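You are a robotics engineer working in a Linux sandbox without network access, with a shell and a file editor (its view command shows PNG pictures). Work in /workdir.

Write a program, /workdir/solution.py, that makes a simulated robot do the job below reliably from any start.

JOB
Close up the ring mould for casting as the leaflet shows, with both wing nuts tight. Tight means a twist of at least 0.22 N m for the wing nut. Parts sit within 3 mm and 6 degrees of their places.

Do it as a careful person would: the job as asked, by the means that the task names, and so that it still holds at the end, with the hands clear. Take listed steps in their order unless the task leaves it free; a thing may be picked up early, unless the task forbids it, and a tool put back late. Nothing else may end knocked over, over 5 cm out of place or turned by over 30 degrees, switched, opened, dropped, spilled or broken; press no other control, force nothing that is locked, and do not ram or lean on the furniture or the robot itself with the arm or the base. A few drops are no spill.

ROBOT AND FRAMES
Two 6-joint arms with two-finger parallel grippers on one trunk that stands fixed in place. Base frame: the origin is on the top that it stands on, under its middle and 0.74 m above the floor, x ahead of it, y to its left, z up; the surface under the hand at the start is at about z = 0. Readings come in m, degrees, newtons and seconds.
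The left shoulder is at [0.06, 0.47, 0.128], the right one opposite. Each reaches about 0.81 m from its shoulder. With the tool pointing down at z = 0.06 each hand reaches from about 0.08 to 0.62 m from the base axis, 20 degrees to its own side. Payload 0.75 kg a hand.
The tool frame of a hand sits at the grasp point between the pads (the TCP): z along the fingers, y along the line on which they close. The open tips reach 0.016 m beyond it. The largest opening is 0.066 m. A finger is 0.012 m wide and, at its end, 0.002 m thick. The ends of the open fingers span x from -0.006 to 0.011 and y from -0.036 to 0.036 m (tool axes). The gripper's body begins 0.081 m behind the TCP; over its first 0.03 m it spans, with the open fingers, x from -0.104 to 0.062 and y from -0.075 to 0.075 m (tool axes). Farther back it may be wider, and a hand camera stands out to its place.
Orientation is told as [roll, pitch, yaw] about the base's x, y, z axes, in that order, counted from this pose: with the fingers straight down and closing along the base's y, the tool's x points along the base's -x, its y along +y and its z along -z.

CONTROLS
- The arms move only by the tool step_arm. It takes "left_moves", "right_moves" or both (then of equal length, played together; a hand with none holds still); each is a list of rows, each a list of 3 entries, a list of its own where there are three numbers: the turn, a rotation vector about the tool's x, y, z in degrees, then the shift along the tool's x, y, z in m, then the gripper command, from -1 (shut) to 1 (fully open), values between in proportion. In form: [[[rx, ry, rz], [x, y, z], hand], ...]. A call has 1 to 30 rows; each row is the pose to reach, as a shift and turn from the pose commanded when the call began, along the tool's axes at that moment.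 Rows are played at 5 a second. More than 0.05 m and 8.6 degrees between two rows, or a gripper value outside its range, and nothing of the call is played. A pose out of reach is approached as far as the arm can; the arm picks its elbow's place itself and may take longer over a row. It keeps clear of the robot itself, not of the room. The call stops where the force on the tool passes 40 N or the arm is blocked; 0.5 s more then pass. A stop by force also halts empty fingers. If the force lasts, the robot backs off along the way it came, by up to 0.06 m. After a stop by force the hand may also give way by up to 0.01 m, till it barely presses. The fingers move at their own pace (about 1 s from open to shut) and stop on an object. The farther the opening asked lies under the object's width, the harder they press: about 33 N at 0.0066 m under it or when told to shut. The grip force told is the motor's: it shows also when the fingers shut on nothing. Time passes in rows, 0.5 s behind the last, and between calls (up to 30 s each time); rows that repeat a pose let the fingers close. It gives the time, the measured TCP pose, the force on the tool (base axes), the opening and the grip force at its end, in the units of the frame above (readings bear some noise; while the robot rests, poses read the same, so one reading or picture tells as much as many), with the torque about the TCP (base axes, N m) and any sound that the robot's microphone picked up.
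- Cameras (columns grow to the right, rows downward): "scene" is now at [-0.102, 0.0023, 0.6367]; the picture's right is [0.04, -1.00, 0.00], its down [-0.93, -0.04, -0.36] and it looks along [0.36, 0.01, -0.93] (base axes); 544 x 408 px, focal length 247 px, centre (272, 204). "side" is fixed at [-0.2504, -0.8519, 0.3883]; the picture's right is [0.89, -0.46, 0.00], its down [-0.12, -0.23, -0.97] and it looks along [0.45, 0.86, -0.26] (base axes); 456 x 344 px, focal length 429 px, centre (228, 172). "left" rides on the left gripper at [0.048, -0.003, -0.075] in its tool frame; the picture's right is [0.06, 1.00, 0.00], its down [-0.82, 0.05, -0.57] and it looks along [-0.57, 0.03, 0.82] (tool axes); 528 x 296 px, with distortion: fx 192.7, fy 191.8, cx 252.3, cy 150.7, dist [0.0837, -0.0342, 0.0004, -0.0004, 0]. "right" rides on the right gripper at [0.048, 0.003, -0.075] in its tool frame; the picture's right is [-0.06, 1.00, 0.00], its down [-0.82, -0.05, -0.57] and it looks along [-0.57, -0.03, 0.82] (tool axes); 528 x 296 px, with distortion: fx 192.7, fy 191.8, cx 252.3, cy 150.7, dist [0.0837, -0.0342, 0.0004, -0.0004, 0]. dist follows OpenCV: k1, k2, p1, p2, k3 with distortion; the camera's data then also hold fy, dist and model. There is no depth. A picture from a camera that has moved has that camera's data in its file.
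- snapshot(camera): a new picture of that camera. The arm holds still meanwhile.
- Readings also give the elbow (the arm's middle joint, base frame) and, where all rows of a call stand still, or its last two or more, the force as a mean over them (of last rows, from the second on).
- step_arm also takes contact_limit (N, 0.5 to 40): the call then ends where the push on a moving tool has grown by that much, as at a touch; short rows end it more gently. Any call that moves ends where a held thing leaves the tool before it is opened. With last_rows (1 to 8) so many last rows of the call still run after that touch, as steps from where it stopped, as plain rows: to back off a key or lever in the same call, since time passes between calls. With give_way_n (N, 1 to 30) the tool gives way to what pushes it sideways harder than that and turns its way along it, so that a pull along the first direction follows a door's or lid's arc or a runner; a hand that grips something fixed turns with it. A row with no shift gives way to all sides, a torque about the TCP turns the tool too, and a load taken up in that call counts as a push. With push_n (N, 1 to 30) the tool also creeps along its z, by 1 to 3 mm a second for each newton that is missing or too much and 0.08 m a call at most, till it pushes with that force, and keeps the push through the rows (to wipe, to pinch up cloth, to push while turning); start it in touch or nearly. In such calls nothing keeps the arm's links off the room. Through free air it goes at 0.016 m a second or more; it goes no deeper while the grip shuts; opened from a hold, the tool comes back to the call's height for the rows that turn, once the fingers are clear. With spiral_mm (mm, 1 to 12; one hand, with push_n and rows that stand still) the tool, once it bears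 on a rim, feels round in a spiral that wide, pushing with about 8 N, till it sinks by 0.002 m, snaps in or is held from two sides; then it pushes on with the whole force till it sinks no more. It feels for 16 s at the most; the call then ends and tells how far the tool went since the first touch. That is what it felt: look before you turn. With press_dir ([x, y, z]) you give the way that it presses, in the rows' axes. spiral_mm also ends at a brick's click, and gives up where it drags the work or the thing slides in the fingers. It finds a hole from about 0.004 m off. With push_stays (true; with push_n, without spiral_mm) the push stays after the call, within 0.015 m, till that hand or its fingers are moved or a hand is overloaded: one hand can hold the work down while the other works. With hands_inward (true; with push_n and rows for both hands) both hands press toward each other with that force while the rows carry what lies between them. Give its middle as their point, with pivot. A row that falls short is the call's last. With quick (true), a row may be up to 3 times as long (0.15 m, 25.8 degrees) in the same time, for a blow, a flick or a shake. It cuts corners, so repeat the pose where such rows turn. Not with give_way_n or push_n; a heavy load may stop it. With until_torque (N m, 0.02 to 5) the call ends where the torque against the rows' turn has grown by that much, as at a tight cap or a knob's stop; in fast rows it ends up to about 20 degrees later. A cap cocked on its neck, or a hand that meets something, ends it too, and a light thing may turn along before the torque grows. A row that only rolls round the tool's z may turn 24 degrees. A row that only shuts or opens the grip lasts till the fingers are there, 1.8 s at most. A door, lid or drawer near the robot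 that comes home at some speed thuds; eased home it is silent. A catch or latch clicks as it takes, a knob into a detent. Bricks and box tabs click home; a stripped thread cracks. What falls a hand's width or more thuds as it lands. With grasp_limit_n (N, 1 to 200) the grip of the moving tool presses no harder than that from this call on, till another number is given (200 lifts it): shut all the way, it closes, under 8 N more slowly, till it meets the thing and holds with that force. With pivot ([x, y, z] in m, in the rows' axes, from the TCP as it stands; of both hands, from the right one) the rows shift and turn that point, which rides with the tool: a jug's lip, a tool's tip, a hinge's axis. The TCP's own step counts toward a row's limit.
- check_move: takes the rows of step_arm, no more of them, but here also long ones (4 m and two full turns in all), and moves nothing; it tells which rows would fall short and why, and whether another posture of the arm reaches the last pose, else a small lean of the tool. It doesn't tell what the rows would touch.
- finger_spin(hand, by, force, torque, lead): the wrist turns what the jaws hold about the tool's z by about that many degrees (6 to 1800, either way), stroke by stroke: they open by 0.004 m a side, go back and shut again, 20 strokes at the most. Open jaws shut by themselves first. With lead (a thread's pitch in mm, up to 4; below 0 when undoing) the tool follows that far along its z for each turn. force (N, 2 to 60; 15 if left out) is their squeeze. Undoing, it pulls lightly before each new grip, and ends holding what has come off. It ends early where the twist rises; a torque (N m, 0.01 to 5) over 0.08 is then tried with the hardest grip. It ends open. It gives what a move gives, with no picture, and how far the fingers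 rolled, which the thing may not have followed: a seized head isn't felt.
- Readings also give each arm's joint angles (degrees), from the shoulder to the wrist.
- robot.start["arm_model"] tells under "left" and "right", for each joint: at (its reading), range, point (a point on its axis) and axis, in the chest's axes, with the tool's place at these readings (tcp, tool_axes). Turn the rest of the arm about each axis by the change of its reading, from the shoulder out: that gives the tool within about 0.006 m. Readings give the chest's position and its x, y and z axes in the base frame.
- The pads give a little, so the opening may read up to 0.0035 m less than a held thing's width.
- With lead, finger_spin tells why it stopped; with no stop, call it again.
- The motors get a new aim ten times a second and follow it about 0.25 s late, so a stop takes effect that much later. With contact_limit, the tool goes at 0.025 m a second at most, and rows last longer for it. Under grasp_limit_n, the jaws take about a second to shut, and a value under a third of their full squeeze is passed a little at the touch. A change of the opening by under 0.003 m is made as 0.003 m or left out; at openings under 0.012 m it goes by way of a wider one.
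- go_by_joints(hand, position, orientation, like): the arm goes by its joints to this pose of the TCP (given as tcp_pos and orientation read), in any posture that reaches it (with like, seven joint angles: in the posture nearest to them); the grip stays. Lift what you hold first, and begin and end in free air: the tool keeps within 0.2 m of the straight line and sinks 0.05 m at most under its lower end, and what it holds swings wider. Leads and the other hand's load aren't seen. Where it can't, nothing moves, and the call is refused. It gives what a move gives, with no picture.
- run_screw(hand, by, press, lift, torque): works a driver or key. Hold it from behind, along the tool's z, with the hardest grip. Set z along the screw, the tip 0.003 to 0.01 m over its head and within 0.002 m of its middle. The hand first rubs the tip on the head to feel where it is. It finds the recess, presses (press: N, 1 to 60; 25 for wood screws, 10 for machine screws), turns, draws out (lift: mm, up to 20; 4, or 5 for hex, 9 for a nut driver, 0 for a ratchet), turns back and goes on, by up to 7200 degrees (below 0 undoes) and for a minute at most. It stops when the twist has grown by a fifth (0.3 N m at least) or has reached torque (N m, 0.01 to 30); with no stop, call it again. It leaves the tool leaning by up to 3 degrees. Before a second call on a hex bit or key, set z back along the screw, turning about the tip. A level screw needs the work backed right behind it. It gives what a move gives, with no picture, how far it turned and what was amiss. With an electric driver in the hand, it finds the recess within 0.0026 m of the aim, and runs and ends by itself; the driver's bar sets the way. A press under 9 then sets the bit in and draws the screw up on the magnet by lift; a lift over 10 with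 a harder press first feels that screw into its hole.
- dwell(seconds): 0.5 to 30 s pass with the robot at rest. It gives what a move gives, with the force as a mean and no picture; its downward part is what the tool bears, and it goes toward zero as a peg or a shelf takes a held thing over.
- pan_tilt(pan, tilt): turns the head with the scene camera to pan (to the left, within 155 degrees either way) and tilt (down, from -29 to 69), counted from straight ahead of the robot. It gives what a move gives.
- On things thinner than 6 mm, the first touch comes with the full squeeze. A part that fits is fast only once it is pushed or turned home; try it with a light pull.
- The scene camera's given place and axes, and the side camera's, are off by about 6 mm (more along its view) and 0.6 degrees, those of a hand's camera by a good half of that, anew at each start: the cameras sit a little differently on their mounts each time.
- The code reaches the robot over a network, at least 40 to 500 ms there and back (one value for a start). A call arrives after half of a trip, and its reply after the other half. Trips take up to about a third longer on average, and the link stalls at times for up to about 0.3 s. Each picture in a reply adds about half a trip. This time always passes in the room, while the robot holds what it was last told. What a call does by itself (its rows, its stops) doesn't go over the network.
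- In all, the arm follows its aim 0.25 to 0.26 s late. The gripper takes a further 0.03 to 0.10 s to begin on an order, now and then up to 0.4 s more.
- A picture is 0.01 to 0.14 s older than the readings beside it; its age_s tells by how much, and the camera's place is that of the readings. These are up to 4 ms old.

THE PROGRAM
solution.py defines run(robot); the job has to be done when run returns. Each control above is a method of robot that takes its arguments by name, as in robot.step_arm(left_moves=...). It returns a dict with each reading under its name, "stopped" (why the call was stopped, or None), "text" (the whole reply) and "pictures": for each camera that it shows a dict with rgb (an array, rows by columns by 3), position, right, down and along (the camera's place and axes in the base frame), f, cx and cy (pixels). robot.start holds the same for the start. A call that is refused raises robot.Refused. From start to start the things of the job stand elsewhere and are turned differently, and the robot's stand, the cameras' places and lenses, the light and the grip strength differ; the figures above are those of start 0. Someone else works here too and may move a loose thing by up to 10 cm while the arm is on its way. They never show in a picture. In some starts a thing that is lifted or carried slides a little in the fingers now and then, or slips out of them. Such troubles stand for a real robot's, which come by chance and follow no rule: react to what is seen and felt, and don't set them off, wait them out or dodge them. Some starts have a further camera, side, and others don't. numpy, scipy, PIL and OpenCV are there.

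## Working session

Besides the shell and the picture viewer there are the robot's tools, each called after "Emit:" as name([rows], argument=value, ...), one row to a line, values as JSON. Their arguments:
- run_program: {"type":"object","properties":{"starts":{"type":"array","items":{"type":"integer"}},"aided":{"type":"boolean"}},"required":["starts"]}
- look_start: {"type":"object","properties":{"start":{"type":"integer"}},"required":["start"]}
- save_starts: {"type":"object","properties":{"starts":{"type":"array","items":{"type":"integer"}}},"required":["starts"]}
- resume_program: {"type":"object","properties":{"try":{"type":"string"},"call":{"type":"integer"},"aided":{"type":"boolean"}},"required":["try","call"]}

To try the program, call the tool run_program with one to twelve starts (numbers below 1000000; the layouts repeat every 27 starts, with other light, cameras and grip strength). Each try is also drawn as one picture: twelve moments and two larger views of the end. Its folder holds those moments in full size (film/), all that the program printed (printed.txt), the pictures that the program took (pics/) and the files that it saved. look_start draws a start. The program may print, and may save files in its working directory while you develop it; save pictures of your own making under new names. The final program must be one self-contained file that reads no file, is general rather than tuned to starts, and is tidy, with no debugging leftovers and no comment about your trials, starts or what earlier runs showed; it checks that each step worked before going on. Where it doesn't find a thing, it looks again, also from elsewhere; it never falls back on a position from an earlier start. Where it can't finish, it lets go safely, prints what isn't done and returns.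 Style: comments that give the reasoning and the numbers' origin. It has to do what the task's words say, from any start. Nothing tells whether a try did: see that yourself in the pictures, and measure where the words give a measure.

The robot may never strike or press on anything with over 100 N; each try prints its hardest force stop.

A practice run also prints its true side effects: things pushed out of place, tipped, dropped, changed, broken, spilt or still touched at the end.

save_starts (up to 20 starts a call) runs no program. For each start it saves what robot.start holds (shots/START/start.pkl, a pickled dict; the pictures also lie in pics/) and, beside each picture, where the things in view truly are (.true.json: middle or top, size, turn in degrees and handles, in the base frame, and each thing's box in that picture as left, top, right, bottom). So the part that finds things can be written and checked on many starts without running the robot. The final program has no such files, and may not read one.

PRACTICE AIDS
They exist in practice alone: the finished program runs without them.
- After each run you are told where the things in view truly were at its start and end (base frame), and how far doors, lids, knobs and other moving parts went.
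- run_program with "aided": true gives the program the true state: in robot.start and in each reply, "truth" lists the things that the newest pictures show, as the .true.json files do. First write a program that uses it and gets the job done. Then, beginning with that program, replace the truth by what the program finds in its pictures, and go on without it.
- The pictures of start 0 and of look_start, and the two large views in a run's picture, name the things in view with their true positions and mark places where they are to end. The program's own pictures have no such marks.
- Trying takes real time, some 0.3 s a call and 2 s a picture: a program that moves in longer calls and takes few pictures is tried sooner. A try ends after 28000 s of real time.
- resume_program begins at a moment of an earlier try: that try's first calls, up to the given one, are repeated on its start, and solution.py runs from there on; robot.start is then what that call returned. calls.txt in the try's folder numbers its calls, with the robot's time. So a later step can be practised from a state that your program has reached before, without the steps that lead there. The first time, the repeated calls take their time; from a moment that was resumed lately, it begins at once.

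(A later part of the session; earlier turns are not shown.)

```bash
cd /workdir; cat src/55_room.py src/60_finding.py
```

```text
# ---------------------------------------------------------------- room to move

# The robot's own fixed parts, measured from the hands' pictures: the head's post, and the arms' feet.
POST = [rod(0, 0, 50, 0, 40), block(0, 0, 74, 74, 40, 53), rod(0, 0, 33, 53, 102),
        rod(0, 0, 18, 0, 450).moved(shift(-0.003, 0, 0.1) @ turn(Y, -20))]
FEET = [solid for y in (470, -470) for solid in (rod(60, y, 102, 0, 12), rod(60, y, 72, 0, 150), block(-60, y, 100, 104, 0, 70))]

# The hand behind the fingers, in the tool's frame: rail, small camera, motor, big camera housing, wrist.
HAND_BODY = [block(-1, 0, 52, 156, -106, -62), block(42, 0, 36, 22, -92, -70), block(-8, 0, 62, 52, -140, -106),
             block(-80, 0, 70, 52, -148, -100), block(0, 0, 64, 64, -230, -140)]


def arm_solids(arm, with_hand):
    """The upper arm and the forearm as they stand now, and if asked for the hand."""
    _, shoulder, elbow, _, wrist, _, tool = arm.links(arm.angles)
    solids = [limb(shoulder[:3, 3], elbow[:3, 3], 0.05), limb(elbow[:3, 3], wrist[:3, 3], 0.05)]
    if with_hand:
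        solids += [solid.moved(tool) for solid in HAND_BODY + [block(-2, 0, 50, 130, -62, 17)]]
    return solids


BODY_SKIN = skin(HAND_BODY, 0.02)


def hand_points(opening):
    """Points on the hand, in the tool's frame. Each finger is a wedge that grows from its tip to its root."""
    points = []
    for back in (0, 3, 6, 10, 14, 19, 25, 32, 40, 50, 62, 74):
        grown = min(back, 62)
        for x in np.linspace(-2 - 0.36 * grown, 7 + 0.22 * grown, 3 + grown // 20):
            points += [(x, y, 16 - back) for y in (0.1 * grown, 1.5 + 0.43 * grown)]
    return np.vstack([*both_fingers(np.array(points), opening), BODY_SKIN])


def clearance(tools, points, solids, enough=0.03):
    """For each tool pose, how near the points that ride with it come to the solids."""
    clouds = points @ tools[:, :3, :3].transpose(0, 2, 1) + tools[:, None, :3, 3]
    low, high = clouds.min(1), clouds.max(1)
    gaps = np.full(len(tools), enough)
    for solid in solids:
        middle, reach = solid.frame[:3, 3], np.abs(solid.frame[:3, :3]) @ solid.half + enough
        near = ((low < middle + reach) & (high > middle - reach)).all(1)
        if near.any():
            gaps[near] = np.minimum(gaps[near], solid.distance(clouds[near]).min(1))
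    return gaps


def lowest(tools, points):
    """For each tool pose, the height of the lowest point."""
    return (tools[:, 2, :3] @ points.T).min(1) + tools[:, 2, 3]


def route(arm, goal, points, solids):
    """Joint angles that lead through free air to the goal, or None.

    The direct way comes first; then ways that draw the hand up and toward its shoulder at either end.
    """
    def drawn_in(tool, inward, up):
        out = (tool[:3, 3] - arm.chain.shoulder) * [1, 1, 0]
        return shift(*(up * Z - out / norm(out) * min(inward, max(norm(out) - 0.25, 0)))) @ tool

    start = arm.tool
    ends = np.array([start, goal])
    # 15 mm cover what the joints trail on the way; an end that has less sets the measure.
    wanted = min(0.015, clearance(ends, points, solids).min() - 2 * MM, lowest(ends, points).min() - 2 * MM)
    detours = [(0, 0), (0, 0.025), (0.03, 0.05), (0.09, 0.03), (0.09, 0.08), (0.18, 0.08), (0.28, 0.12)]
    for leave, arrive in sorted(itertools.product(detours, repeat=2), key=np.sum):
        stops = [drawn_in(tool, *detour) for tool, detour in ((start, leave), (goal, arrive)) if any(detour)]
        knots = [arm.angles, *arm.solve(np.array(stops + [goal]))]
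        if arm.chain.room(np.array(knots[1:])).min() < 1:
            continue
        path = np.vstack([arm.way(a, b, 0.012) for a, b in zip(knots, knots[1:])])
        tools = np.array([arm.links(angles)[-1] for angles in path])
        if (arm.chain.room(path).min() > min(1, arm.chain.room(arm.angles) - 1)
                and min(clearance(tools, points, solids).min(), lowest(tools, points).min()) > wanted):
            return np.vstack([arm.way(a, b, 0.03) for a, b in zip(knots, knots[1:])])
    return None


def comfort(arm, tools, backs, opening, solids):
    """How good each tool pose is to work at, with the way to it from a pose farther back; -inf if it won't do."""
    points = hand_points(opening)
    # The fingers' tips may just touch the table; the hand's body has to stay well off it.
    usable = (lowest(tools, points) > -0.8 * MM) & (lowest(tools, BODY_SKIN) > 8 * MM)
    room = np.minimum(arm.chain.room(arm.solve(tools)), arm.chain.room(arm.solve(backs)))
    usable &= room > 4
    marks = np.full(len(tools), -np.inf)
    if usable.any():
        tools, backs = tools[usable], backs[usable]
        stages = [tools * (1 - part) + backs * part for part in (0, 0.3, 0.65, 1)]
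        gap = np.min([clearance(stage, points, solids) for stage in stages], 0) / MM
        body_gap = np.min([clearance(stage, BODY_SKIN, solids) for stage in stages[::3]], 0) / MM
        marks[usable] = np.where((gap > 1) & (body_gap > 4), -12 / np.maximum(gap, 1) - 40 / np.maximum(body_gap, 1)
                                 - 15 / np.minimum(room[usable], 30), -np.inf)
    return marks


# ---------------------------------------------------------------- finding things on the mat

AREA = np.array([[-0.1, -0.58], [0.62, 0.6]])  # the part of the table in front of the robot


def cover(view, solids, grow):
    """The pixels that these solids cover when they are grown by so much."""
    mask = np.zeros((view.height, view.width), np.uint8)
    for solid in solids:
        grown = Solid(inverse(view.camera) @ solid.frame, solid.half + grow, solid.is_round)
        points = skin([grown], max(grown.half.min() / 2, grown.half.max() / 8))
        pixels = view.project(points[points[:, 2] > 0.02])
        if len(pixels):
            cv2.fillConvexPoly(mask, cv2.convexHull(np.round(pixels).astype(np.int32)), 1)
    return mask > 0


class Colours:
    """A picture sorted into green mat and bare things, these into dark, light and warm (brass, wood).

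    `fine` is the distance at which its camera shows the parts well enough to tell them apart.
    """

    def __init__(self, view, hiders, fine=0.25):
        self.view, self.fine = view, fine
        self.hidden = cover(view, hiders, 4 * MM) | (view.blind > 0.5)
        red, green, blue = cv2.GaussianBlur(view.rgb, (0, 0), 0.6).transpose(2, 0, 1)
        greenness = (green - red) / (green + red + 10)  # about 0.2 on the mat, in shadow too, and 0 on metal
        is_mat = cv2.erode(((greenness > 0.12) & (green > 50) & ~self.hidden).astype(np.uint8), np.ones((3, 3))) > 0
        mat, bright = (np.median(greenness[is_mat]), np.median(green[is_mat])) if is_mat.sum() > 500 else (0.2, 130)
        light = np.clip((red / bright - 0.68) / 0.15, 0, 1)  # black steel has 0.6 at most, bright steel 0.9 at least
        warm = np.clip(((red - blue) / (red + blue + 10) - 0.14) / 0.08, 0, 1)
        # Brass that mirrors the mat is a dark olive.
        self.bare = np.clip(1.6 - 2.2 * greenness / mat, 0, 1) * (1 - warm * (1 - light))
        glare = np.clip((red - 235) / 15, 0, 1)  # it takes the colour out of brass
        self.tones = {"dark": self.bare * (1 - light), "light": self.bare * light * (1 - warm),
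                      "warm": self.bare * light * np.maximum(warm, glare), "any": self.bare}
        # What stands on the table is seen against the mat, not against wall or floor.
        table = np.zeros(is_mat.shape, np.uint8)
        if is_mat.any():
            cv2.fillConvexPoly(table, cv2.convexHull(cv2.findNonZero(is_mat.astype(np.uint8))), 1)
        self.hidden |= table == 0
        self.hidden[[0, -1]] = self.hidden[:, [0, -1]] = True

    def likeness(self, tone, face, surround, spots):
        """For each spot, how well the face has this tone and its surround the mat's, and what share of it is in view."""
        frames = inverse(self.view.camera) @ spots
        places = []
        for points in (face, surround):
            pixels = self.view.project(points @ frames[:, :3, :3].transpose(0, 2, 1) + frames[:, None, :3, 3])
            pixels = np.clip(np.round(pixels), 0, [self.view.width - 1, self.view.height - 1]).astype(int)
            places.append((pixels[..., 1], pixels[..., 0]))
        (inner, outer), image = places, self.tones[tone]
        share = 1 - self.hidden[inner].mean(1)
        # A known neighbour may stand in the surround, but not one of the same tone: the face might be its rim.
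        amiss = np.where(self.hidden[outer], image[outer], self.bare[outer]).mean(1)
        return (image[inner] * ~self.hidden[inner]).mean(1) / np.maximum(share, 0.3) - 1.3 * amiss, share

    def judge(self, thing, others=()):
        """The thing as it fits this picture best near its place, and the weight of this picture's word on it."""
        rest, spot, eye = thing.rest, thing.spot, self.view.camera[:3, 3]
        distance = norm(thing.middle - eye)
        if distance > 1.7 * self.fine or not self.view.shows(self.view.pixels(carry(spot, rest.face))).any():
            return thing, 0.0
        face, surround = carry(spot, rest.face), carry(spot, rest.surround)
        behind = eye + (surround - eye) * (eye[2] / (eye[2] - surround[:, 2:]))
        free, clear = np.ones(len(face), bool), np.ones(len(surround), bool)
        for solid in solids_of(others):
            free &= ~solid.hides(face, eye, 2 * MM)
        for solid in solids_of([thing, *others]):
            clear &= ~solid.hides(behind, eye, 0.3 * MM)
        if free.mean() < 0.6 or clear.mean() < 0.2:
            return thing, 0.0
        # Right under the hand, bright steel mirrors the dark hand; but from so near, the shape tells enough.
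        tone = "any" if thing.kind.tone == "light" and distance < 0.17 else thing.kind.tone
        probes = tone, rest.face[free], rest.surround[clear]
        share = self.likeness(*probes, spot[None])[1][0] * free.mean()
        for scale in (1.2, 0.5):
            trials = trials_near(spot, leeway(0, 4 * scale * (len(rest.yaws) > 1), scale * rest.step / MM, 0), 100)
            marks, shares = self.likeness(*probes, trials)
            best = np.argsort(-marks - 0.5 * shares)[:4]
            spot = nudged(spot, np.mean([gap_between(spot, trial) for trial in trials[best]], 0))
        weight = min((self.fine / distance) ** 3, 3) * np.clip((min(share, shares[best[0]]) - 0.6) / 0.35, 0, 1) ** 2
        # The edges tell the rests apart, which may be much alike in colour.
        frame = spot @ rest.frame
        edges = thing.kind.shape.seen_from(carry(inverse(frame), eye))
        sharpness = self.view.rate([inverse(self.view.camera) @ frame], edges, 1)[0]
        return Thing(thing.kind, frame, rest, max(marks[best[0]], 0) * (0.85 + 0.6 * sharpness)), weight

    def guesses(self, kind):
        """Things of this kind that the picture seems to show."""
        pixels = np.argwhere((self.tones[kind.tone] > 0.5) & ~self.hidden)[:, ::-1]
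        for rest in kind.rests:
            seeds = self.view.on_level(pixels, rest.face[0, 2])
            seeds = seeds[((seeds[:, :2] > AREA[0]) & (seeds[:, :2] < AREA[1])).all(1)
                          & (norm(seeds - self.view.camera[:3, 3], axis=1) < 1.5 * self.fine)]
            seeds = np.unique(np.round(seeds[:, :2] / rest.step), axis=0) * rest.step
            spots = np.tile([turn(Z, yaw) @ shift(*-rest.face[0, :2]) for yaw in rest.yaws], (len(seeds), 1, 1))
            spots[:, :2, 3] += np.repeat(seeds, len(rest.yaws), 0)
            for probes, least in ((6, 0.0), (20, 0.1), (90, 0.2)):  # a few probes rule out most poses
                marks, shares = self.likeness(kind.tone, rest.face[:probes], rest.surround[:probes], spots)
                likely = (marks > least) & (shares > 0.65)
                spots, marks = spots[likely], (marks + 0.5 * shares)[likely]
            for _ in range(kind.count + 3):
                if not len(spots):
                    break
                best = spots[marks.argmax()]
                thing, weight = self.judge(Thing(kind, best @ rest.frame, rest))
                if weight > 0.05 and thing.mark > 0.5:
                    yield thing
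                apart = norm(spots[:, :2, 3] - best[:2, 3], axis=1) > rest.size / 3
                spots, marks = spots[apart], marks[apart]


def weighed(thing, pictures, others, mark, weight):
    """The thing as all the pictures have it, counting in an earlier opinion of this mark and weight."""
    others = [other for other in others if not other.overlaps(thing)]
    seen = [(Thing(thing.kind, thing.frame, thing.rest, mark), weight)] + [colours.judge(thing, others) for colours in pictures]
    marks, weights = np.transpose([(one.mark, weight) for one, weight in seen])
    step = np.average([gap_between(thing.spot, one.spot) for one, _ in seen], 0, (weights * marks) ** 2 + 1e-9)
    return Thing(thing.kind, nudged(thing.spot, step) @ thing.rest.frame, thing.rest, np.average(marks, 0, weights))


def distinct(guesses):
    """The guesses that are worth keeping: of those that are much the same, the best."""
    kept = []
    for thing in sorted(guesses, key=lambda thing: -thing.mark):
        if thing.mark > 0.4 and not any(other.rest is thing.rest and norm(other.middle - thing.middle) < 5 * MM
                                        for other in kept):
            kept.append(thing)
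    return kept


def best_of(things, wanted):
    """The surest things that can all be there, up to the wanted number of each kind."""
    chosen = []
    # Standing upright is the more likely, and a corner of a large thing may pass for a small one.
    for thing in sorted(things, key=lambda t: -t.mark - 0.04 * (t.rest is t.kind.rests[0]) - (t.rest.size > 0.1)):
        if (thing.mark > 0.58 and sum(other.kind is thing.kind for other in chosen) < wanted[thing.kind]
                and not any(thing.overlaps(other) for other in chosen)):
            chosen.append(thing)
    return chosen


def close_fit(view, thing, covariance, hiders=()):
    """The thing's pose from its edges; the covariance is that of the twist of its spot on the table."""
    shape = thing.kind.shape.moved(thing.rest.frame)
    fit = locate(view, view.camera, shape, thing.spot, covariance, trials_near(thing.spot, covariance, 600), hiders=hiders)
    return fit._replace(frame=fit.frame @ thing.rest.frame)
```

```bash
cd /workdir; cat src/70_bench.py src/80_job.py
```

```text
# ---------------------------------------------------------------- the bench


class Hitch(Exception):
    """Something didn't work as planned."""


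GROUND = lattice(np.arange(-0.08, 0.5, 0.025), np.arange(-0.55, 0.58, 0.025), [0.015])  # where a part may lie
POST_FOOT = Shape(POST, [circle(0, 0, z, 50, 40) for z in (0, 40)])
SURE = 0.7  # the mark of a part that needs no second look


def shown_ground(view, camera, hiders):
    """How well (0 to 0.9) the view's lens would show a part at each place of GROUND from this pose."""
    points = carry(inverse(camera), GROUND)
    worth = np.clip((0.42 - norm(points, axis=1)) / 0.14, 0, 0.9) * (points[:, 2] > 0.05)
    for step in (X, Y, -X, -Y):
        worth *= view.shows(view.project(points + 0.018 * step))
    shown = np.flatnonzero(worth)
    for solid in hiders:
        worth[shown[solid.hides(GROUND[shown], camera[:3, 3], 5 * MM)]] = 0
    return worth


def near(place, reach):
    """For each place of GROUND a weight that falls off with the distance from this place."""
    return np.exp(-0.5 * (norm(GROUND[:, :2] - place[:2], axis=1) / reach) ** 2)


class Bench:
    """What is known of the table, and the moves and looks that keep it known. One arm works at a time."""

    def __init__(self, robot):
        self.robot = robot
        self.arms = [Arm(robot, side) for side in ("right", "left")]
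        self.mould = None
        self.others, self.loose, self.fitted = [], [], []
        self.held = None  # a thing whose pose is in the frame of the working tool
        self.pictures, self.guesses, self.earlier = [], [], []
        self.vantages = []

    # ---- moving

    def fixtures(self):
        lower_half = [] if self.mould is None else LOWER_HALF.moved(self.mould).solids
        return POST + FEET + lower_half + solids_of(self.others + self.fitted)

    def obstacles(self, but=None):
        return self.fixtures() + solids_of([thing for thing in self.loose if thing is not but])

    def travel(self, arm, goal, load=None):
        points = hand_points(max(arm.opening, arm.width))
        if load:
            points = np.vstack([points, carry(load.frame, load.kind.skin)])
        path = route(arm, goal, points, self.obstacles())
        if path is None:
            raise Hitch(f"the {arm.side} arm has no free way")
        if arm.follow(path):
            arm.take_aim()
            raise Hitch(f"the {arm.side} arm was stopped on its way")
        # The robot shortens a row that it finds too tight, and counts the next call from there.
        if norm(arm.tool[:3, 3] - goal[:3, 3]) > 6 * MM:
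            arm.take_aim()
            arm.move(goal)

    def park(self, arm):
        goal = hand_pose(arm.chain.shoulder * [1, 1, 0] + [0.2, 0, 0.25])
        if norm(arm.tool[:3, 3] - goal[:3, 3]) > 0.03:
            self.travel(arm, goal)

    def go(self, arm, goal):
        for other in self.arms:
            if other is not arm:
                self.park(other)
        self.travel(arm, goal, self.held)

    # ---- getting ready

    def get_ready(self):
        for arm in self.arms:
            # Nothing is known of the table yet, so the hand is drawn toward its shoulder before it swings.
            arm.take_aim()
            foot = arm.chain.shoulder * [1, 1, 0]
            out = arm.tool[:3, 3] * [1, 1, 0] - foot
            arm.move(hand_pose(foot + 0.22 * out / norm(out) + 0.25 * Z, np.degrees(np.arctan2(out[1], out[0]))), rest=0)
            self.park(arm)
        if not any(self.overview(pan) for pan in (0, 20, -20)):
            raise Hitch("the mould's lower half wasn't found")
        for arm in self.arms:
            self.calibrate(arm)

    def overview(self, pan):
        """Finds the lower half and the other large things in a picture from the head."""
        self.robot.pan_tilt(pan=pan, tilt=69)
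        view = View(self.robot.snapshot(camera="scene")["pictures"]["scene"])
        # The camera's given pose is off by a centimetre on the table; the foot of its own post shows by how much.
        trials = [shift(x, y) for x, y in lattice(around(0.03, 0.002), around(0.03, 0.002))]
        post = locate(view, view.camera, POST_FOOT, np.eye(4), leeway(0.01, 0.01, 10, 0.1), trials, spread=1)
        if post.share > 0.45:
            view.camera = inverse(post.frame) @ view.camera
        # The lower half is bolted down square to the robot, where both arms reach it.
        ahead = shift(0.18, 0, MOULD_TOP)
        trials = [shift(x, y) @ ahead @ turn(Z, yaw) for x, y, yaw in lattice(*[around(0.1, 0.004)] * 2, around(3, 3))]
        fit = locate(view, view.camera, LOWER_HALF, ahead, leeway(0.01, 2, 50, 0.1), trials, spread=1)
        if fit.share < 0.4:
            return False
        self.mould, self.others = fit.frame, []
        colours = Colours(view, self.fixtures() + [s for arm in self.arms for s in arm_solids(arm, True)], fine=1.0)
        kinds = OTHERS + [UPPER_HALF]
        things = best_of([thing for kind in kinds for thing in colours.guesses(kind)], {kind: kind.count for kind in kinds})
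        for thing in things:
            thing.frame = close_fit(view, thing, leeway(0.01, 3, 8, 0.1)).frame
        self.others = [thing for thing in things if thing.kind in OTHERS]
        self.loose = self.earlier = [thing for thing in things if thing.kind in PARTS]
        return True

    def calibrate(self, arm):
        """Lets the arm see the mould from postures that tell its joints' errors apart."""
        side, views = np.sign(arm.chain.shoulder[1]), []
        for x, y, z, yaw, pitch in ((40, 200, 120, -90, -15), (40, 30, 130, -20, 10), (20, 0, 100, 70, 0), (0, 50, 80, -90, 0),
                                    (0, 100, 110, -45, 0), (30, -20, 100, 20, -10)):
            if len(arm.sightings) < 4:
                self.go(arm, hand_pose(self.mould[:3, 3] + np.array([x, y * side, z]) * MM, yaw * side, pitch))
                views.append(self.sight_mould(arm))
        if len(arm.sightings) < 3:
            raise Hitch(f"the {arm.side} hand's camera doesn't make out the mould")
        for view in views:
            view.camera = arm.links(view.angles)[-1] @ arm.lens
            self.take_in(arm, view)
        tools = np.array([hand_pose((x, y, 0.17), yaw)
                          for x, y, yaw in lattice(np.arange(0, 0.37, 0.06), around(0.54, 0.06), range(0, 360, 45))])
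        solids = self.fixtures()
        usable = comfort(arm, tools, tools, WIDEST, solids) > -2.6
        usable &= norm(tools[:, :2, 3] - arm.chain.shoulder[:2], axis=1) > 0.18
        self.vantages += [(arm, tool, shown_ground(views[0], tool @ arm.lens, solids)) for tool in tools[usable]]

    # ---- looking

    def sight_mould(self, arm):
        """Takes a picture, and corrects the arm's idea of its place by where the mould shows in it."""
        view = arm.look()
        halves = sum((thing.kind.shape for thing in self.fitted if thing.kind is UPPER_HALF), LOWER_HALF)
        hiders = solids_of([thing for thing in self.fitted if thing.kind is not UPPER_HALF])
        if self.held:
            hiders += [solid.moved(arm.tool) for solid in self.held.solids]
        doubt, is_new = arm.doubt_at(view, self.mould), len(arm.sightings) < 2
        trials = trials_near(self.mould, 2 * doubt, 5000 if is_new else 500)
        fit = locate(view, view.camera, halves, self.mould, doubt, trials, spread=3 if is_new else 2, hiders=hiders)
        if fit.share > 0.5:
            arm.learn(view, self.mould, fit)
        return view

    def wanted(self):
        """How many of each part ought to lie on the table."""
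        return {kind: kind.count - sum(thing.kind is kind for thing in self.fitted) for kind in PARTS}

    def look_afresh(self):
        """Forgets the pictures, since things may have been moved. What they showed still counts a little."""
        self.pictures, self.guesses, self.earlier = [], [], self.loose

    def take_in(self, arm, view):
        """Brings the list of loose parts up to date with a hand's picture."""
        robot = [solid for other in self.arms for solid in arm_solids(other, other is not arm)]
        colours, wanted = Colours(view, self.fixtures() + robot), self.wanted()
        self.pictures.append(colours)
        fresh = [thing for kind in PARTS if wanted[kind] for thing in colours.guesses(kind)]
        self.guesses = distinct([weighed(thing, self.pictures, self.loose, 0.3, 0.25) for thing in self.guesses + fresh])
        known = [weighed(thing, self.pictures, self.loose, thing.mark, 0.5) for thing in self.earlier]
        self.loose = best_of(self.guesses + known, wanted)

    def survey(self, place):
        """Looks over the table till all the parts are accounted for, first of all round this place."""
        need = 0.05 + near(place, 0.15)
        for colours in self.pictures:
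            need *= 1 - 0.7 * shown_ground(colours.view, colours.view.camera, self.fixtures())
        for _ in range(16):
            if sum(thing.mark > SURE for thing in self.loose) == sum(self.wanted().values()):
                return
            unsure = sum(near(thing.middle, 0.02) for thing in self.loose if thing.mark <= SURE)
            # A vantage near a hand counts a little more, which saves ways.
            arm, tool, worth = max(self.vantages, key=lambda v: v[2] @ (need * (1 + 10 * unsure))
                                   / (1 + norm(v[1][:3, 3] - v[0].tool[:3, 3])))
            need *= 1 - worth
            arm.opening = WIDEST
            self.go(arm, tool)
            self.take_in(arm, arm.look())


# ---------------------------------------------------------------- the job


class Seat(NamedTuple):
    frame: np.ndarray  # of the part when it is home
    depth: float  # how far above that it meets the seat's rim


class Plan(NamedTuple):
    mark: float
    arm: Arm
    grip: Grip
    opening: float
    thing: Thing
    like: np.ndarray  # which of the thing's like poses the grip is counted in
    seat: Seat


# The leaflet's order. For each part: its places on the mould, and the heights of its foot above the
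# lower half's top face at the seat's rim and when it is home (mm).
STEPS = [(PIN, DOWEL_HOLES, 0, -12), (CORE, POCKETS, -2.7, -12), (UPPER_HALF, [(0, 0)], 24.5, 0),
         (BUSH, [(0, 0)], 34, 20), (WASHER, STUDS, 24.5, 13), (NUT, STUDS, 24.5, 18)]

BACK = shift(z=-45 * MM)  # from a grip to where the hand looks at it; the tips then clear the tallest part
HOVER = 15 * MM  # a carried part halts so far above its seat's rim


class Job(Bench):
    """Takes the parts to their seats."""

    def __init__(self, robot):
        super().__init__(robot)
        self.last_place = np.zeros(3)

    def open_seats(self, kind, places, rim, home):
        seats = [Seat(self.mould @ shift(x * MM, y * MM, home * MM), (rim - home) * MM) for x, y in places]
        return [seat for seat in seats if not any(thing.kind is kind and norm(thing.frame[:3, 3] - seat.frame[:3, 3]) < 0.01
                                                  for thing in self.fitted)]

    def do(self, step):
        """One step of the leaflet. After a hitch the part is looked for and tried anew."""
        kind, hitches = step[0], 0
        while self.open_seats(*step):
            try:
                self.survey(self.last_place)
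                things = [thing for thing in self.loose if thing.kind is kind]
                if not things:
                    raise Hitch(f"no {kind.name} was found")
                plan = self.plan(things, self.open_seats(*step))
                if plan is None:
                    raise Hitch(f"no hand can take a {kind.name} to its seat")
                self.pick(plan)
                self.put(plan)
            except Hitch:
                hitches += 1
                if hitches > 7 or self.held:
                    raise

    # ---- planning

    def plan(self, things, seats):
        """The arm, the grip, the thing and the seat that leave the most room, or None."""
        kind, best = things[0].kind, None
        spun = [seat._replace(frame=seat.frame @ spin) for seat in seats for spin in kind.spins]
        homes, lifts = np.array([seat.frame for seat in spun]), np.array([shift(z=seat.depth + HOVER) for seat in spun])
        for grip, arm in itertools.product(kind.grips, self.arms):
            if best and best.mark > -4.5 - grip.cost:  # no pair of poses is more comfortable than that
                break
            tools = shift(z=2 * MM) @ homes @ grip.tool
            puts = comfort(arm, tools, lifts @ tools, grip.width + 8 * MM, self.obstacles())
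            if puts.max() == -np.inf:
                continue
            for thing, (play, cost) in itertools.product(things, ((14 * MM, 0), (8 * MM, 2))):
                tools = thing.frame @ kind.likes @ grip.tool
                picks = comfort(arm, tools, tools @ BACK, grip.width + play, self.obstacles(thing))
                mark = picks.max() + puts.max() - grip.cost - cost
                if mark > (best.mark if best else -np.inf):
                    best = Plan(mark, arm, grip, grip.width + play, thing, kind.likes[picks.argmax()], spun[puts.argmax()])
        return best

    # ---- picking up

    def find_again(self, arm, thing):
        """The thing as a close picture shows it, which also shows whether its neighbours are still the same."""
        view = arm.look()
        self.look_afresh()
        self.take_in(arm, view)
        again = [other for other in self.loose if other.rest is thing.rest and norm(other.middle - thing.middle) < 0.01]
        if again:
            doubt = leeway(0.05, 4 if len(thing.rest.yaws) > 1 else 0.01, 3, 0.3) + arm.doubt_at(view, thing.spot)
            hiders = self.obstacles(again[0])
            fit = close_fit(view, again[0], doubt, hiders)
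            if fit.share > 0.4:
                # Of the poses that look the same, the one that the plan was made for.
                again[0].frame = min(fit.frame @ thing.kind.likes, key=lambda f: norm(gap_between(thing.frame, f)[:3]))
                return again[0]
            self.loose.remove(again[0])
        raise Hitch(f"the {thing.kind.name} isn't where it was")

    def pick(self, plan):
        arm, kind = plan.arm, plan.thing.kind
        self.last_place = plan.thing.middle
        arm.opening = plan.opening
        self.go(arm, plan.thing.frame @ plan.like @ plan.grip.tool @ BACK)
        thing = self.find_again(arm, plan.thing)
        tool = thing.frame @ plan.like @ plan.grip.tool
        if comfort(arm, tool[None], tool[None] @ BACK, plan.opening, self.obstacles(thing))[0] == -np.inf:
            raise Hitch(f"there is no room for the fingers at the {kind.name}")
        for back in (30, 16, 6, 0):
            arm.move(tool @ shift(z=-back * MM), 0.006, rest=1)
        width = arm.set_opening(0)
        self.loose.remove(thing)
        self.look_afresh()
        # The pads give, so that the opening reads up to 3.5 mm less than the part's width.
        if not -4 * MM < width - plan.grip.width < 2 * MM:
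            arm.set_opening(plan.opening)
            arm.move(tool @ BACK, 0.01)
            raise Hitch(f"the fingers missed the {kind.name}")
        # The fingers have pushed the part to their middle.
        hold = inverse(arm.tool) @ thing.frame @ plan.like
        hold[1, 3] -= carry(hold @ plan.grip.tool, PAD[:3, 3])[1]
        self.held = Thing(kind, hold)
        self.first_look = arm.look()
        arm.move(shift(z=0.04) @ arm.tool, 0.01)
        self.check_hold(arm)

    def check_hold(self, arm):
        if arm.reads("grip_width") < 3 * MM:
            kind, self.held, self.last_place = self.held.kind, None, arm.tool[:3, 3]
            raise Hitch(f"the {kind.name} slipped out of the fingers")

    def measure_hold(self, arm, view):
        """Corrects the held part's pose in the hand. Between the pads it can only slide and pivot."""
        kind, hold = self.held.kind, self.held.frame
        across = adjoint(inverse(hold) @ PAD)
        fits = []
        for pivot, slide, count in ((1.5, 0.7, 200), (15, 4, 4000)):
            doubt = across @ np.diag(np.r_[np.radians([0.7, pivot, 0.7]), np.array([slide, 0.3, slide]) * MM] ** 2) @ across.T
            fits.append(locate(view, arm.lens, kind.shape, hold, doubt, trials_near(hold, doubt, count)))
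        tight, wide = fits
        if kind is not PIN:
            self.held.frame = tight.frame

    # ---- putting down

    def above(self, seat, height):
        """The tool's pose that has the held part so high above its seat."""
        return shift(z=height) @ seat.frame @ inverse(self.held.frame)

    def offset(self, arm, seat):
        """From the seat to the held part's foot."""
        return (arm.tool @ self.held.frame)[:3, 3] - seat.frame[:3, 3]

    def line_up(self, arm, seat):
        """Brings the part down to just above the rim. The joints trail the same in steps of the same way."""
        for _ in range(4):
            for height in (9, 5, 2):
                arm.move(self.above(seat, seat.depth + height * MM), 0.004, rest=1)
            if norm(self.offset(arm, seat)[:2]) < 0.6 * MM:
                return
            arm.move(self.above(seat, seat.depth + HOVER), 0.004, rest=1)

    def lower(self, arm, seat):
        """Lets the part sink in small steps, and tells whether it got home.

        The arm is a spring of about 2 N a mm, and parts slide in the fingers from 10 N on: so the
        command never gets more than 4 mm ahead.
        """
        height = seat.depth + 2 * MM
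        while height > -1.5 * MM:
            height = max(height - 2.5 * MM, -1.5 * MM)
            arm.move(self.above(seat, height), 0.002, rest=1, free=False)
            if self.offset(arm, seat)[2] - height > 3 * MM:
                break
        return self.offset(arm, seat)[2] < 2.5 * MM

    def put(self, plan):
        arm, seat, kind = plan.arm, plan.seat, plan.thing.kind
        self.go(arm, self.above(seat, seat.depth + HOVER))
        for _ in range(5):
            self.check_hold(arm)
            self.measure_hold(arm, self.sight_mould(arm))
            self.line_up(arm, seat)
            if self.lower(arm, seat):
                break
            arm.move(self.above(seat, seat.depth + HOVER), 0.004, free=False)
        else:
            raise Hitch(f"the {kind.name} doesn't go into its seat")
        arm.move(arm.tool, rest=1, free=False)
        arm.set_opening(plan.grip.width + 8 * MM)
        self.held = None
        arm.move(arm.tool @ BACK, 0.008)
        self.check_seat(arm, kind, seat)

    def check_seat(self, arm, kind, seat):
        self.fitted.append(Thing(kind, seat.frame))
        view = self.sight_mould(arm)
        doubt = leeway(1, 1, 0.5, 3)
        hiders = [solid for solid in self.fixtures()[:-len(kind.shape.solids)]]
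        return locate(view, view.camera, kind.shape, seat.frame, doubt, trials_near(seat.frame, doubt, 300), hiders=hiders)
```

```bash
cd /workdir; cat dev/rec.py dev/hooks.py dev/m1.py dev/tools.py; cat dev/n3.py
```

```text
import pickle,time,traceback,os
np.set_printoptions(precision=2,suppress=True,linewidth=170)
KINDS={'dowel pin':PIN,'slot core':CORE,'upper mould half':UPPER_HALF,'pouring bush':BUSH,'thick washer':WASHER,'wing nut':NUT}
class Rec:
    """dev: records calls and replies"""
    def __init__(s,robot): s.r=robot;s.start=robot.start;s.Refused=robot.Refused;s.L=[];s.truth=robot.start.get('truth');s.n=0;s.t=0
    def __getattr__(s,n):
        def f(**k):
            try: r=getattr(s.r,n)(**k)
            except s.Refused as e: s.L.append((n,k,str(e)));log('REFUSED',n,e);raise
            s.n+=1;s.t=r.get('t',s.t);s.L.append((n,k,{a:b for a,b in r.items() if a!='pictures'}));s.truth=r.get('truth',s.truth)
            if r.get('stopped'): log('STOPPED',n,r['stopped'])
            for key in r:
                if 'sound' in key or 'heard' in key: log('SOUND',key,r[key])
            return r
        return f
    def save(s): pickle.dump((dict(s.start),s.L),open('log.pkl','wb'))
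LOG=open('log.txt','w');ROBOT=None
def log(*a): print(*a,file=LOG,flush=True)
def dm(t): return np.r_[np.degrees(t[:3]),t[3:]*1e3]
def err(arm,goal): return dm(gap_between(goal,arm.tool))
import gzip
KEEP=open('keep.pkl','wb')
def keep(tag,*a): pickle.dump((tag,)+tuple(slim(x) for x in a),KEEP);KEEP.flush()
def slim(x):
    if isinstance(x,View): return x.__dict__|{'_evidence':{},'rgb':x.rgb.astype(np.uint8),'blind':np.packbits(x.blind>0.5)}
    return x
def W(job):
    m=job.mould[:3,3];return pose([min((0.146,0.196),key=lambda x:abs(x-m[0])),min((-.05,0,.05),key=lambda x:abs(x-m[1])),MOULD_TOP])@inverse(job.mould)
def tr(job,kind,frame):
    """truth of the nearest such thing: offset of its middle from my estimate (mm), tilt"""
    c=carry(W(job)@frame,Z*kind.height/2)
    T=[t for t in ROBOT.truth or [] if KINDS.get(t['name']) is kind]
    if not T: return 'T-'
    t=min(T,key=lambda t:norm(np.array(t['centre'])-c))
    return 'T%s tilt %s yaw %s'%(np.round((np.array(t['centre'])-c)*1e3,1),t['tilt'],t['yaw'])
def plain(t): return None if t is None else (t.kind.name,t.frame,t.kind.rests.index(t.rest),t.mark)
def unplain(p):
    if p is None: return None
    k={k.name:k for k in PARTS+OTHERS}[p[0]];return Thing(k,p[1],k.rests[p[2]],p[3])
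def state(job):
    return dict(n=ROBOT.n,start=dict(job.robot.start),mould=job.mould,held=plain(job.held),last=job.last_place,
        lists={k:[plain(t) for t in getattr(job,k)] for k in('others','loose','fitted')},
        arms=[{k:(v.copy() if isinstance(v,np.ndarray) else list(v) if isinstance(v,list) else v) for k,v in a.__dict__.items() if k not in('robot','chain','reply')}|{'reply':{k:v for k,v in a.reply.items() if k!='pictures'}} for a in job.arms],
        vantages=[(job.arms.index(a),t,w.astype(np.float16)) for a,t,w in job.vantages])
def checkpoint(job,tag=''):
    log('CHECKPOINT',ROBOT.n,'t',ROBOT.t,tag);os.makedirs('cp',exist_ok=True);pickle.dump(state(job),open('cp/%d.pkl'%ROBOT.n,'wb'))
def restore(robot,path):
    S=pickle.load(open(path,'rb'));robot.start=S['start'];robot.n=S['n'];job=Job(robot);job.mould=S['mould'];job.held=unplain(S['held']);job.last_place=S['last']
    for k,v in S['lists'].items(): setattr(job,k,[unplain(p) for p in v])
    for a,d in zip(job.arms,S['arms']): a.__dict__.update(d)
    job.vantages=[(job.arms[i],t,w.astype(float)) for i,t,w in S['vantages']];job.look_afresh()
    return job
def hook(cls,name,before=None,after=None):
    f=getattr(cls,name)
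    def g(*a,**k):
        b=before(*a,**k) if before else None
        try: r=f(*a,**k)
        except Hitch as e:
            if not getattr(e,'told',0): log('HITCH in',name,':',e,'t',ROBOT.t,'call',ROBOT.n);e.told=1
            raise
        if after: after(r,b,*a,**k)
        return r
    setattr(cls,name,g)
def run(robot):
    global ROBOT
    r=ROBOT=Rec(robot);t0=time.time()
    try: main(r)
    except Exception: log(traceback.format_exc());print(traceback.format_exc()[-400:])
    finally:
        import resource;log('END t',r.t,'calls',r.n,'real',round(time.time()-t0),'cpu',round(time.process_time()),'MB',resource.getrusage(resource.RUSAGE_SELF).ru_maxrss//1024)
        r.save()
LAST={}
_locate=locate
def locate(view,camera,shape,prior,*a,**k):
    f=_locate(view,camera,shape,prior,*a,**k);LAST.update(view=view,fit=f,prior=prior,camera=camera.copy());LAST['all']=LAST.get('all',[])[-3:]+[f];return f
def short(t): return '%s%s(%.0f,%.0f)%.2f'%(t.kind.name.split()[-1][:4],'' if t.rest is t.kind.rests[0] else 'L',*t.middle[:2]*1e3,t.mark)
def fitlog(): f=LAST['fit'];return '%s sh %.2f mk %.2f'%(dm(gap_between(LAST['prior'],f.frame)),f.share,f.mark)
hook(Bench,'overview',after=lambda r,b,j,pan:log('overview',r,j.mould is not None and (j.mould[:3,3]*1e3,heading(j.mould)),[short(t) for t in j.others+j.loose]))
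def a_sight(r,b,j,arm): log('  sight',arm.side,fitlog());keep('mould',r,LAST['camera'],LAST['fit'].frame,[plain(t) for t in j.fitted],plain(j.held),arm.lens,ROBOT.truth,j.mould)
hook(Bench,'sight_mould',after=a_sight)
def a_take(r,b,j,arm,view):
    log('  take_in',arm.side,arm.tool[:3,3],'%d/%d'%(len(j.loose),sum(j.wanted().values())),'%.1fs'%(time.process_time()-b),[short(t) for t in j.loose if t.mark<=SURE or (ROBOT.truth and 0)])
    keep('take',view,[plain(t) for t in j.loose],[plain(t) for t in j.fitted+j.others],ROBOT.truth,j.mould,[(s.frame,s.half,s.is_round) for o in j.arms for s in arm_solids(o,o is not arm)])
hook(Bench,'take_in',lambda *a:time.process_time(),a_take)
hook(Bench,'travel')
hook(Bench,'survey',lambda j,*a:ROBOT.n,lambda r,b,j,*a:(b!=ROBOT.n and log('surveyed',[short(t) for t in j.loose]),j.held or checkpoint(j)))
def a_plan(r,b,j,things,seats,*a,**k):
    log('PLAN',things[0].kind.name,r and '%s %.1f cost %.1f open %.0f %s -> %s'%(r.arm.side,r.mark,r.grip.cost,r.opening*1e3,short(r.thing),r.seat.frame[:3,3]*1e3),'%.1fs'%(time.process_time()-b))
hook(Job,'plan',lambda *a,**k:time.process_time(),a_plan)
def a_again(r,b,j,arm,thing): log('  again',fitlog(),'from plan',dm(gap_between(thing.frame,r.frame)),tr(j,r.kind,r.frame))
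hook(Job,'find_again',after=a_again)
hook(Job,'pick',after=lambda r,b,j,p:log('  picked',p.arm.reads('grip_width'),p.arm.reads('gripper_force'),'hold',dm(gap_between(inverse(p.grip.tool),j.held.frame))))
hook(Job,'check_hold')
def a_hold(r,b,j,arm,view,*a):
    log('  hold',dm(gap_between(b,j.held.frame)),['%s %.2f %.2f'%(dm(gap_between(b,f.frame))[[1,3,5]],f.share,f.mark) for f in LAST['all']],arm.reads('grip_width'),tr(j,j.held.kind,arm.tool@j.held.frame))
    keep('held',view,arm.lens,plain(j.held),b,arm.tool,ROBOT.truth,j.mould,getattr(j,'first_look',None))
hook(Job,'measure_hold',lambda j,*a:(LAST.update(all=[]),j.held.frame.copy())[1],a_hold)
hook(Job,'line_up',lambda *a:ROBOT.n,lambda r,b,j,arm,seat:log('  lined',ROBOT.n-b,j.offset(arm,seat)*1e3-[0,0,seat.depth*1e3]))
hook(Job,'lower',after=lambda r,b,j,arm,seat,*a:log('  lowered' if r else '  BLOCKED',j.offset(arm,seat)*1e3,arm.reads('contact_force')))
hook(Job,'put')
hook(Job,'check_seat',after=lambda r,b,j,arm,kind,seat:(log('  seat',fitlog(),tr(j,kind,seat.frame),'t',ROBOT.t),keep('seat',LAST['view'],kind.name,seat.frame,LAST['fit'].frame,ROBOT.truth,j.mould)))
hook(Job,'do')
def main(robot):
    job=Job(robot);job.get_ready();job.last_place=job.mould[:3,3]
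    for step in STEPS[:5]: job.do(step)
    checkpoint(job,'before nuts')
import os,sys,pickle,glob;os.chdir('/workdir');sys.path[:0]=['/workdir','/workdir/dev']
from lib import *
from mont import mont
np.set_printoptions(precision=2,suppress=True,linewidth=170)
def show(v,items,box=None,size=400,gamma=0.7,text=None):
    if box is None:
        uv=np.vstack([i[0] for i in items]);c=(uv.min(0)+uv.max(0))/2;r=max((uv.max(0)-uv.min(0)).max()/2+8,16);box=(c[0]-r,c[1]-r,2*r,2*r)
    if box=='all': box=(0,0,v.width,v.height)
    S=size/box[2];im=(255*(v.rgb[...,::-1]/255.)**gamma).astype(np.uint8)
    im=cv2.warpAffine(im,np.array([[S,0,-S*box[0]],[0,S,-S*box[1]]],float),(size,int(round(box[3]*S))),flags=cv2.INTER_CUBIC)
    for uv,col in items:
        for u in (uv-box[:2])*S:
            if np.all(abs(u)<3000): cv2.circle(im,(int(u[0]*8),int(u[1]*8)),9,col,-1,cv2.LINE_AA,3)
    if text: cv2.putText(im,str(text),(3,14),0,0.45,(0,255,255),1)
    return im
def over(v,shape,frame,col=(0,0,255),camera=None):
    camera=v.camera if camera is None else camera
    e=shape.seen_from(carry(inverse(frame),camera[:3,3]));return v.project(carry(inverse(camera)@frame,e[:,:3])),col
def unview(d):
    b=d['blind'];b=b if b.ndim==2 else np.unpackbits(b)[:d['height']*d['width']].reshape(d['height'],d['width'])
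    v=View.__new__(View);v.__dict__.update(d|{'rgb':d['rgb'].astype(np.float32),'blind':b.astype(np.float32),'_evidence':{}});return v
def kept(run,tags=None):
    f=open(glob.glob('runs/%03d_*/keep.pkl'%run)[0] if isinstance(run,int) else run+'/keep.pkl','rb')
    while True:
        try: o=pickle.load(f)
        except Exception: return
        for k in (o if isinstance(o,list) else [o]):
            if tags is None or k[0] in tags: yield tuple(unview(x) if isinstance(x,dict) and 'rgb' in x else x for x in k)
def crop(v,p,r=45,size=300,gamma=0.7,items=(),text=None):
    c=v.pixels(np.array(p,float));return show(v,list(items),(c[0]-r,c[1]-r,2*r,2*r),size,gamma,text)
KN={k.name:k for k in PARTS+OTHERS}
KINDS={'dowel pin':PIN,'slot core':CORE,'upper mould half':UPPER_HALF,'pouring bush':BUSH,'thick washer':WASHER,'wing nut':NUT}
def unplain(p): return None if p is None else Thing(KN[p[0]],p[1],KN[p[0]].rests[p[2]],p[3])
def Wof(M):
    m=M[:3,3];return pose([min((0.146,0.196),key=lambda x:abs(x-m[0])),min((-.05,0,.05),key=lambda x:abs(x-m[1])),MOULD_TOP])@inverse(M)
def dm(t): return np.r_[np.degrees(t[:3]),t[3:]*1e3]
def upright(T,M):
    "true upright things on the table, in the run's frame"
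    out=[]
    for t in T:
        k=KINDS.get(t['name'])
        if k and t['tilt']<3 and t['foot_top_z'][0]<0.002: out.append(Thing(k,inverse(Wof(M))@shift(*t['centre'][:2])@turn(Z,t['yaw']-(90 if k in(CORE,UPPER_HALF) else 0))))
    return out
def nuts(job):
    return [t for t in ROBOT.truth or [] if t['name']=='wing nut']
def st(job,arm,seat,tag,look=True):
    log(tag,'off',(arm.tool@HOLD)[:3,3]*1e3-seat.frame[:3,3]*1e3,'j6 %.1f'%np.degrees(arm.angles[5]),'w',arm.reads('grip_width'),'F',arm.reads('contact_force'),'T',arm.reads('torque'),'n',ROBOT.n)
    if look: keep('v',arm.look());log('      ',[(t['centre'],t['yaw'],t['tilt'],t['foot_top_z']) for t in nuts(job) if t['centre'][2]>0.03])
def roll(arm,by,step=12,**o):
    n=int(np.ceil(abs(by)/step));g=2*arm.opening/WIDEST-1
    rows=[[[0,0,by*k/n],[0,0,0],g] for k in range(1,n+1)]
    arm.note(arm.robot.step_arm(**{arm.side+'_moves':rows+rows[-1:]},**o));arm.aim=arm.aim@turn(Z,by)
    return arm.reply['stopped']
def main(robot):
    global HOLD
    job=restore(robot,'/workdir/runs/020_start9/cp/381.pkl');arm=job.arms[0];HOLD=job.held.frame
    seat=Seat(job.mould@shift(0.0004,-.0776,.018)@turn(Z,heading(inverse(job.mould)@arm.tool@HOLD)+DYAW),6.5*MM)
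    arm.move(job.above(seat,seat.depth+HOVER))
    for h in (9,6,4): arm.move(job.above(seat,seat.depth+h*MM),0.004,rest=1);st(job,arm,seat,'h%d'%h,h==4)
    for k in range(4):
        arm.command([shift(z=-1*MM)@arm.aim]*2);st(job,arm,seat,'down')
    roll(arm,180,23);st(job,arm,seat,'roll')
    arm.command([shift(z=5*MM)@arm.aim]*3);st(job,arm,seat,'pull')
    arm.command([shift(z=3*MM)@arm.aim]*3);st(job,arm,seat,'pull')
    arm.command([shift(z=-5*MM)@arm.aim]*3);st(job,arm,seat,'back',0)
    for k in range(14):
        arm.set_opening(.052);roll(arm,-180,23);st(job,arm,seat,'open',0)
        if k==0:
            tool=job.above(seat,5.7*MM)@shift(1.5*MM)
            for h in (6,3,0): arm.move(shift(z=h*MM)@tool,.004,rest=1)
        else: arm.command([shift(z=-.625*MM)@arm.aim])
        arm.set_opening(0);st(job,arm,seat,'shut',0)
        checkpoint(job)
        r=roll(arm,180,12,until_torque=0.12);st(job,arm,seat,'roll %d'%k)
        if r: break
    log(arm.reply['text']);checkpoint(job)
    for k in range(25):
        roll(arm,3);st(job,arm,seat,'tight',k%3==0)
        if abs(arm.reads('torque')[2])>0.9: break
    arm.set_opening(.052);arm.command([shift(z=.04)@arm.aim]*2);st(job,arm,seat,'end')
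DYAW=0
```

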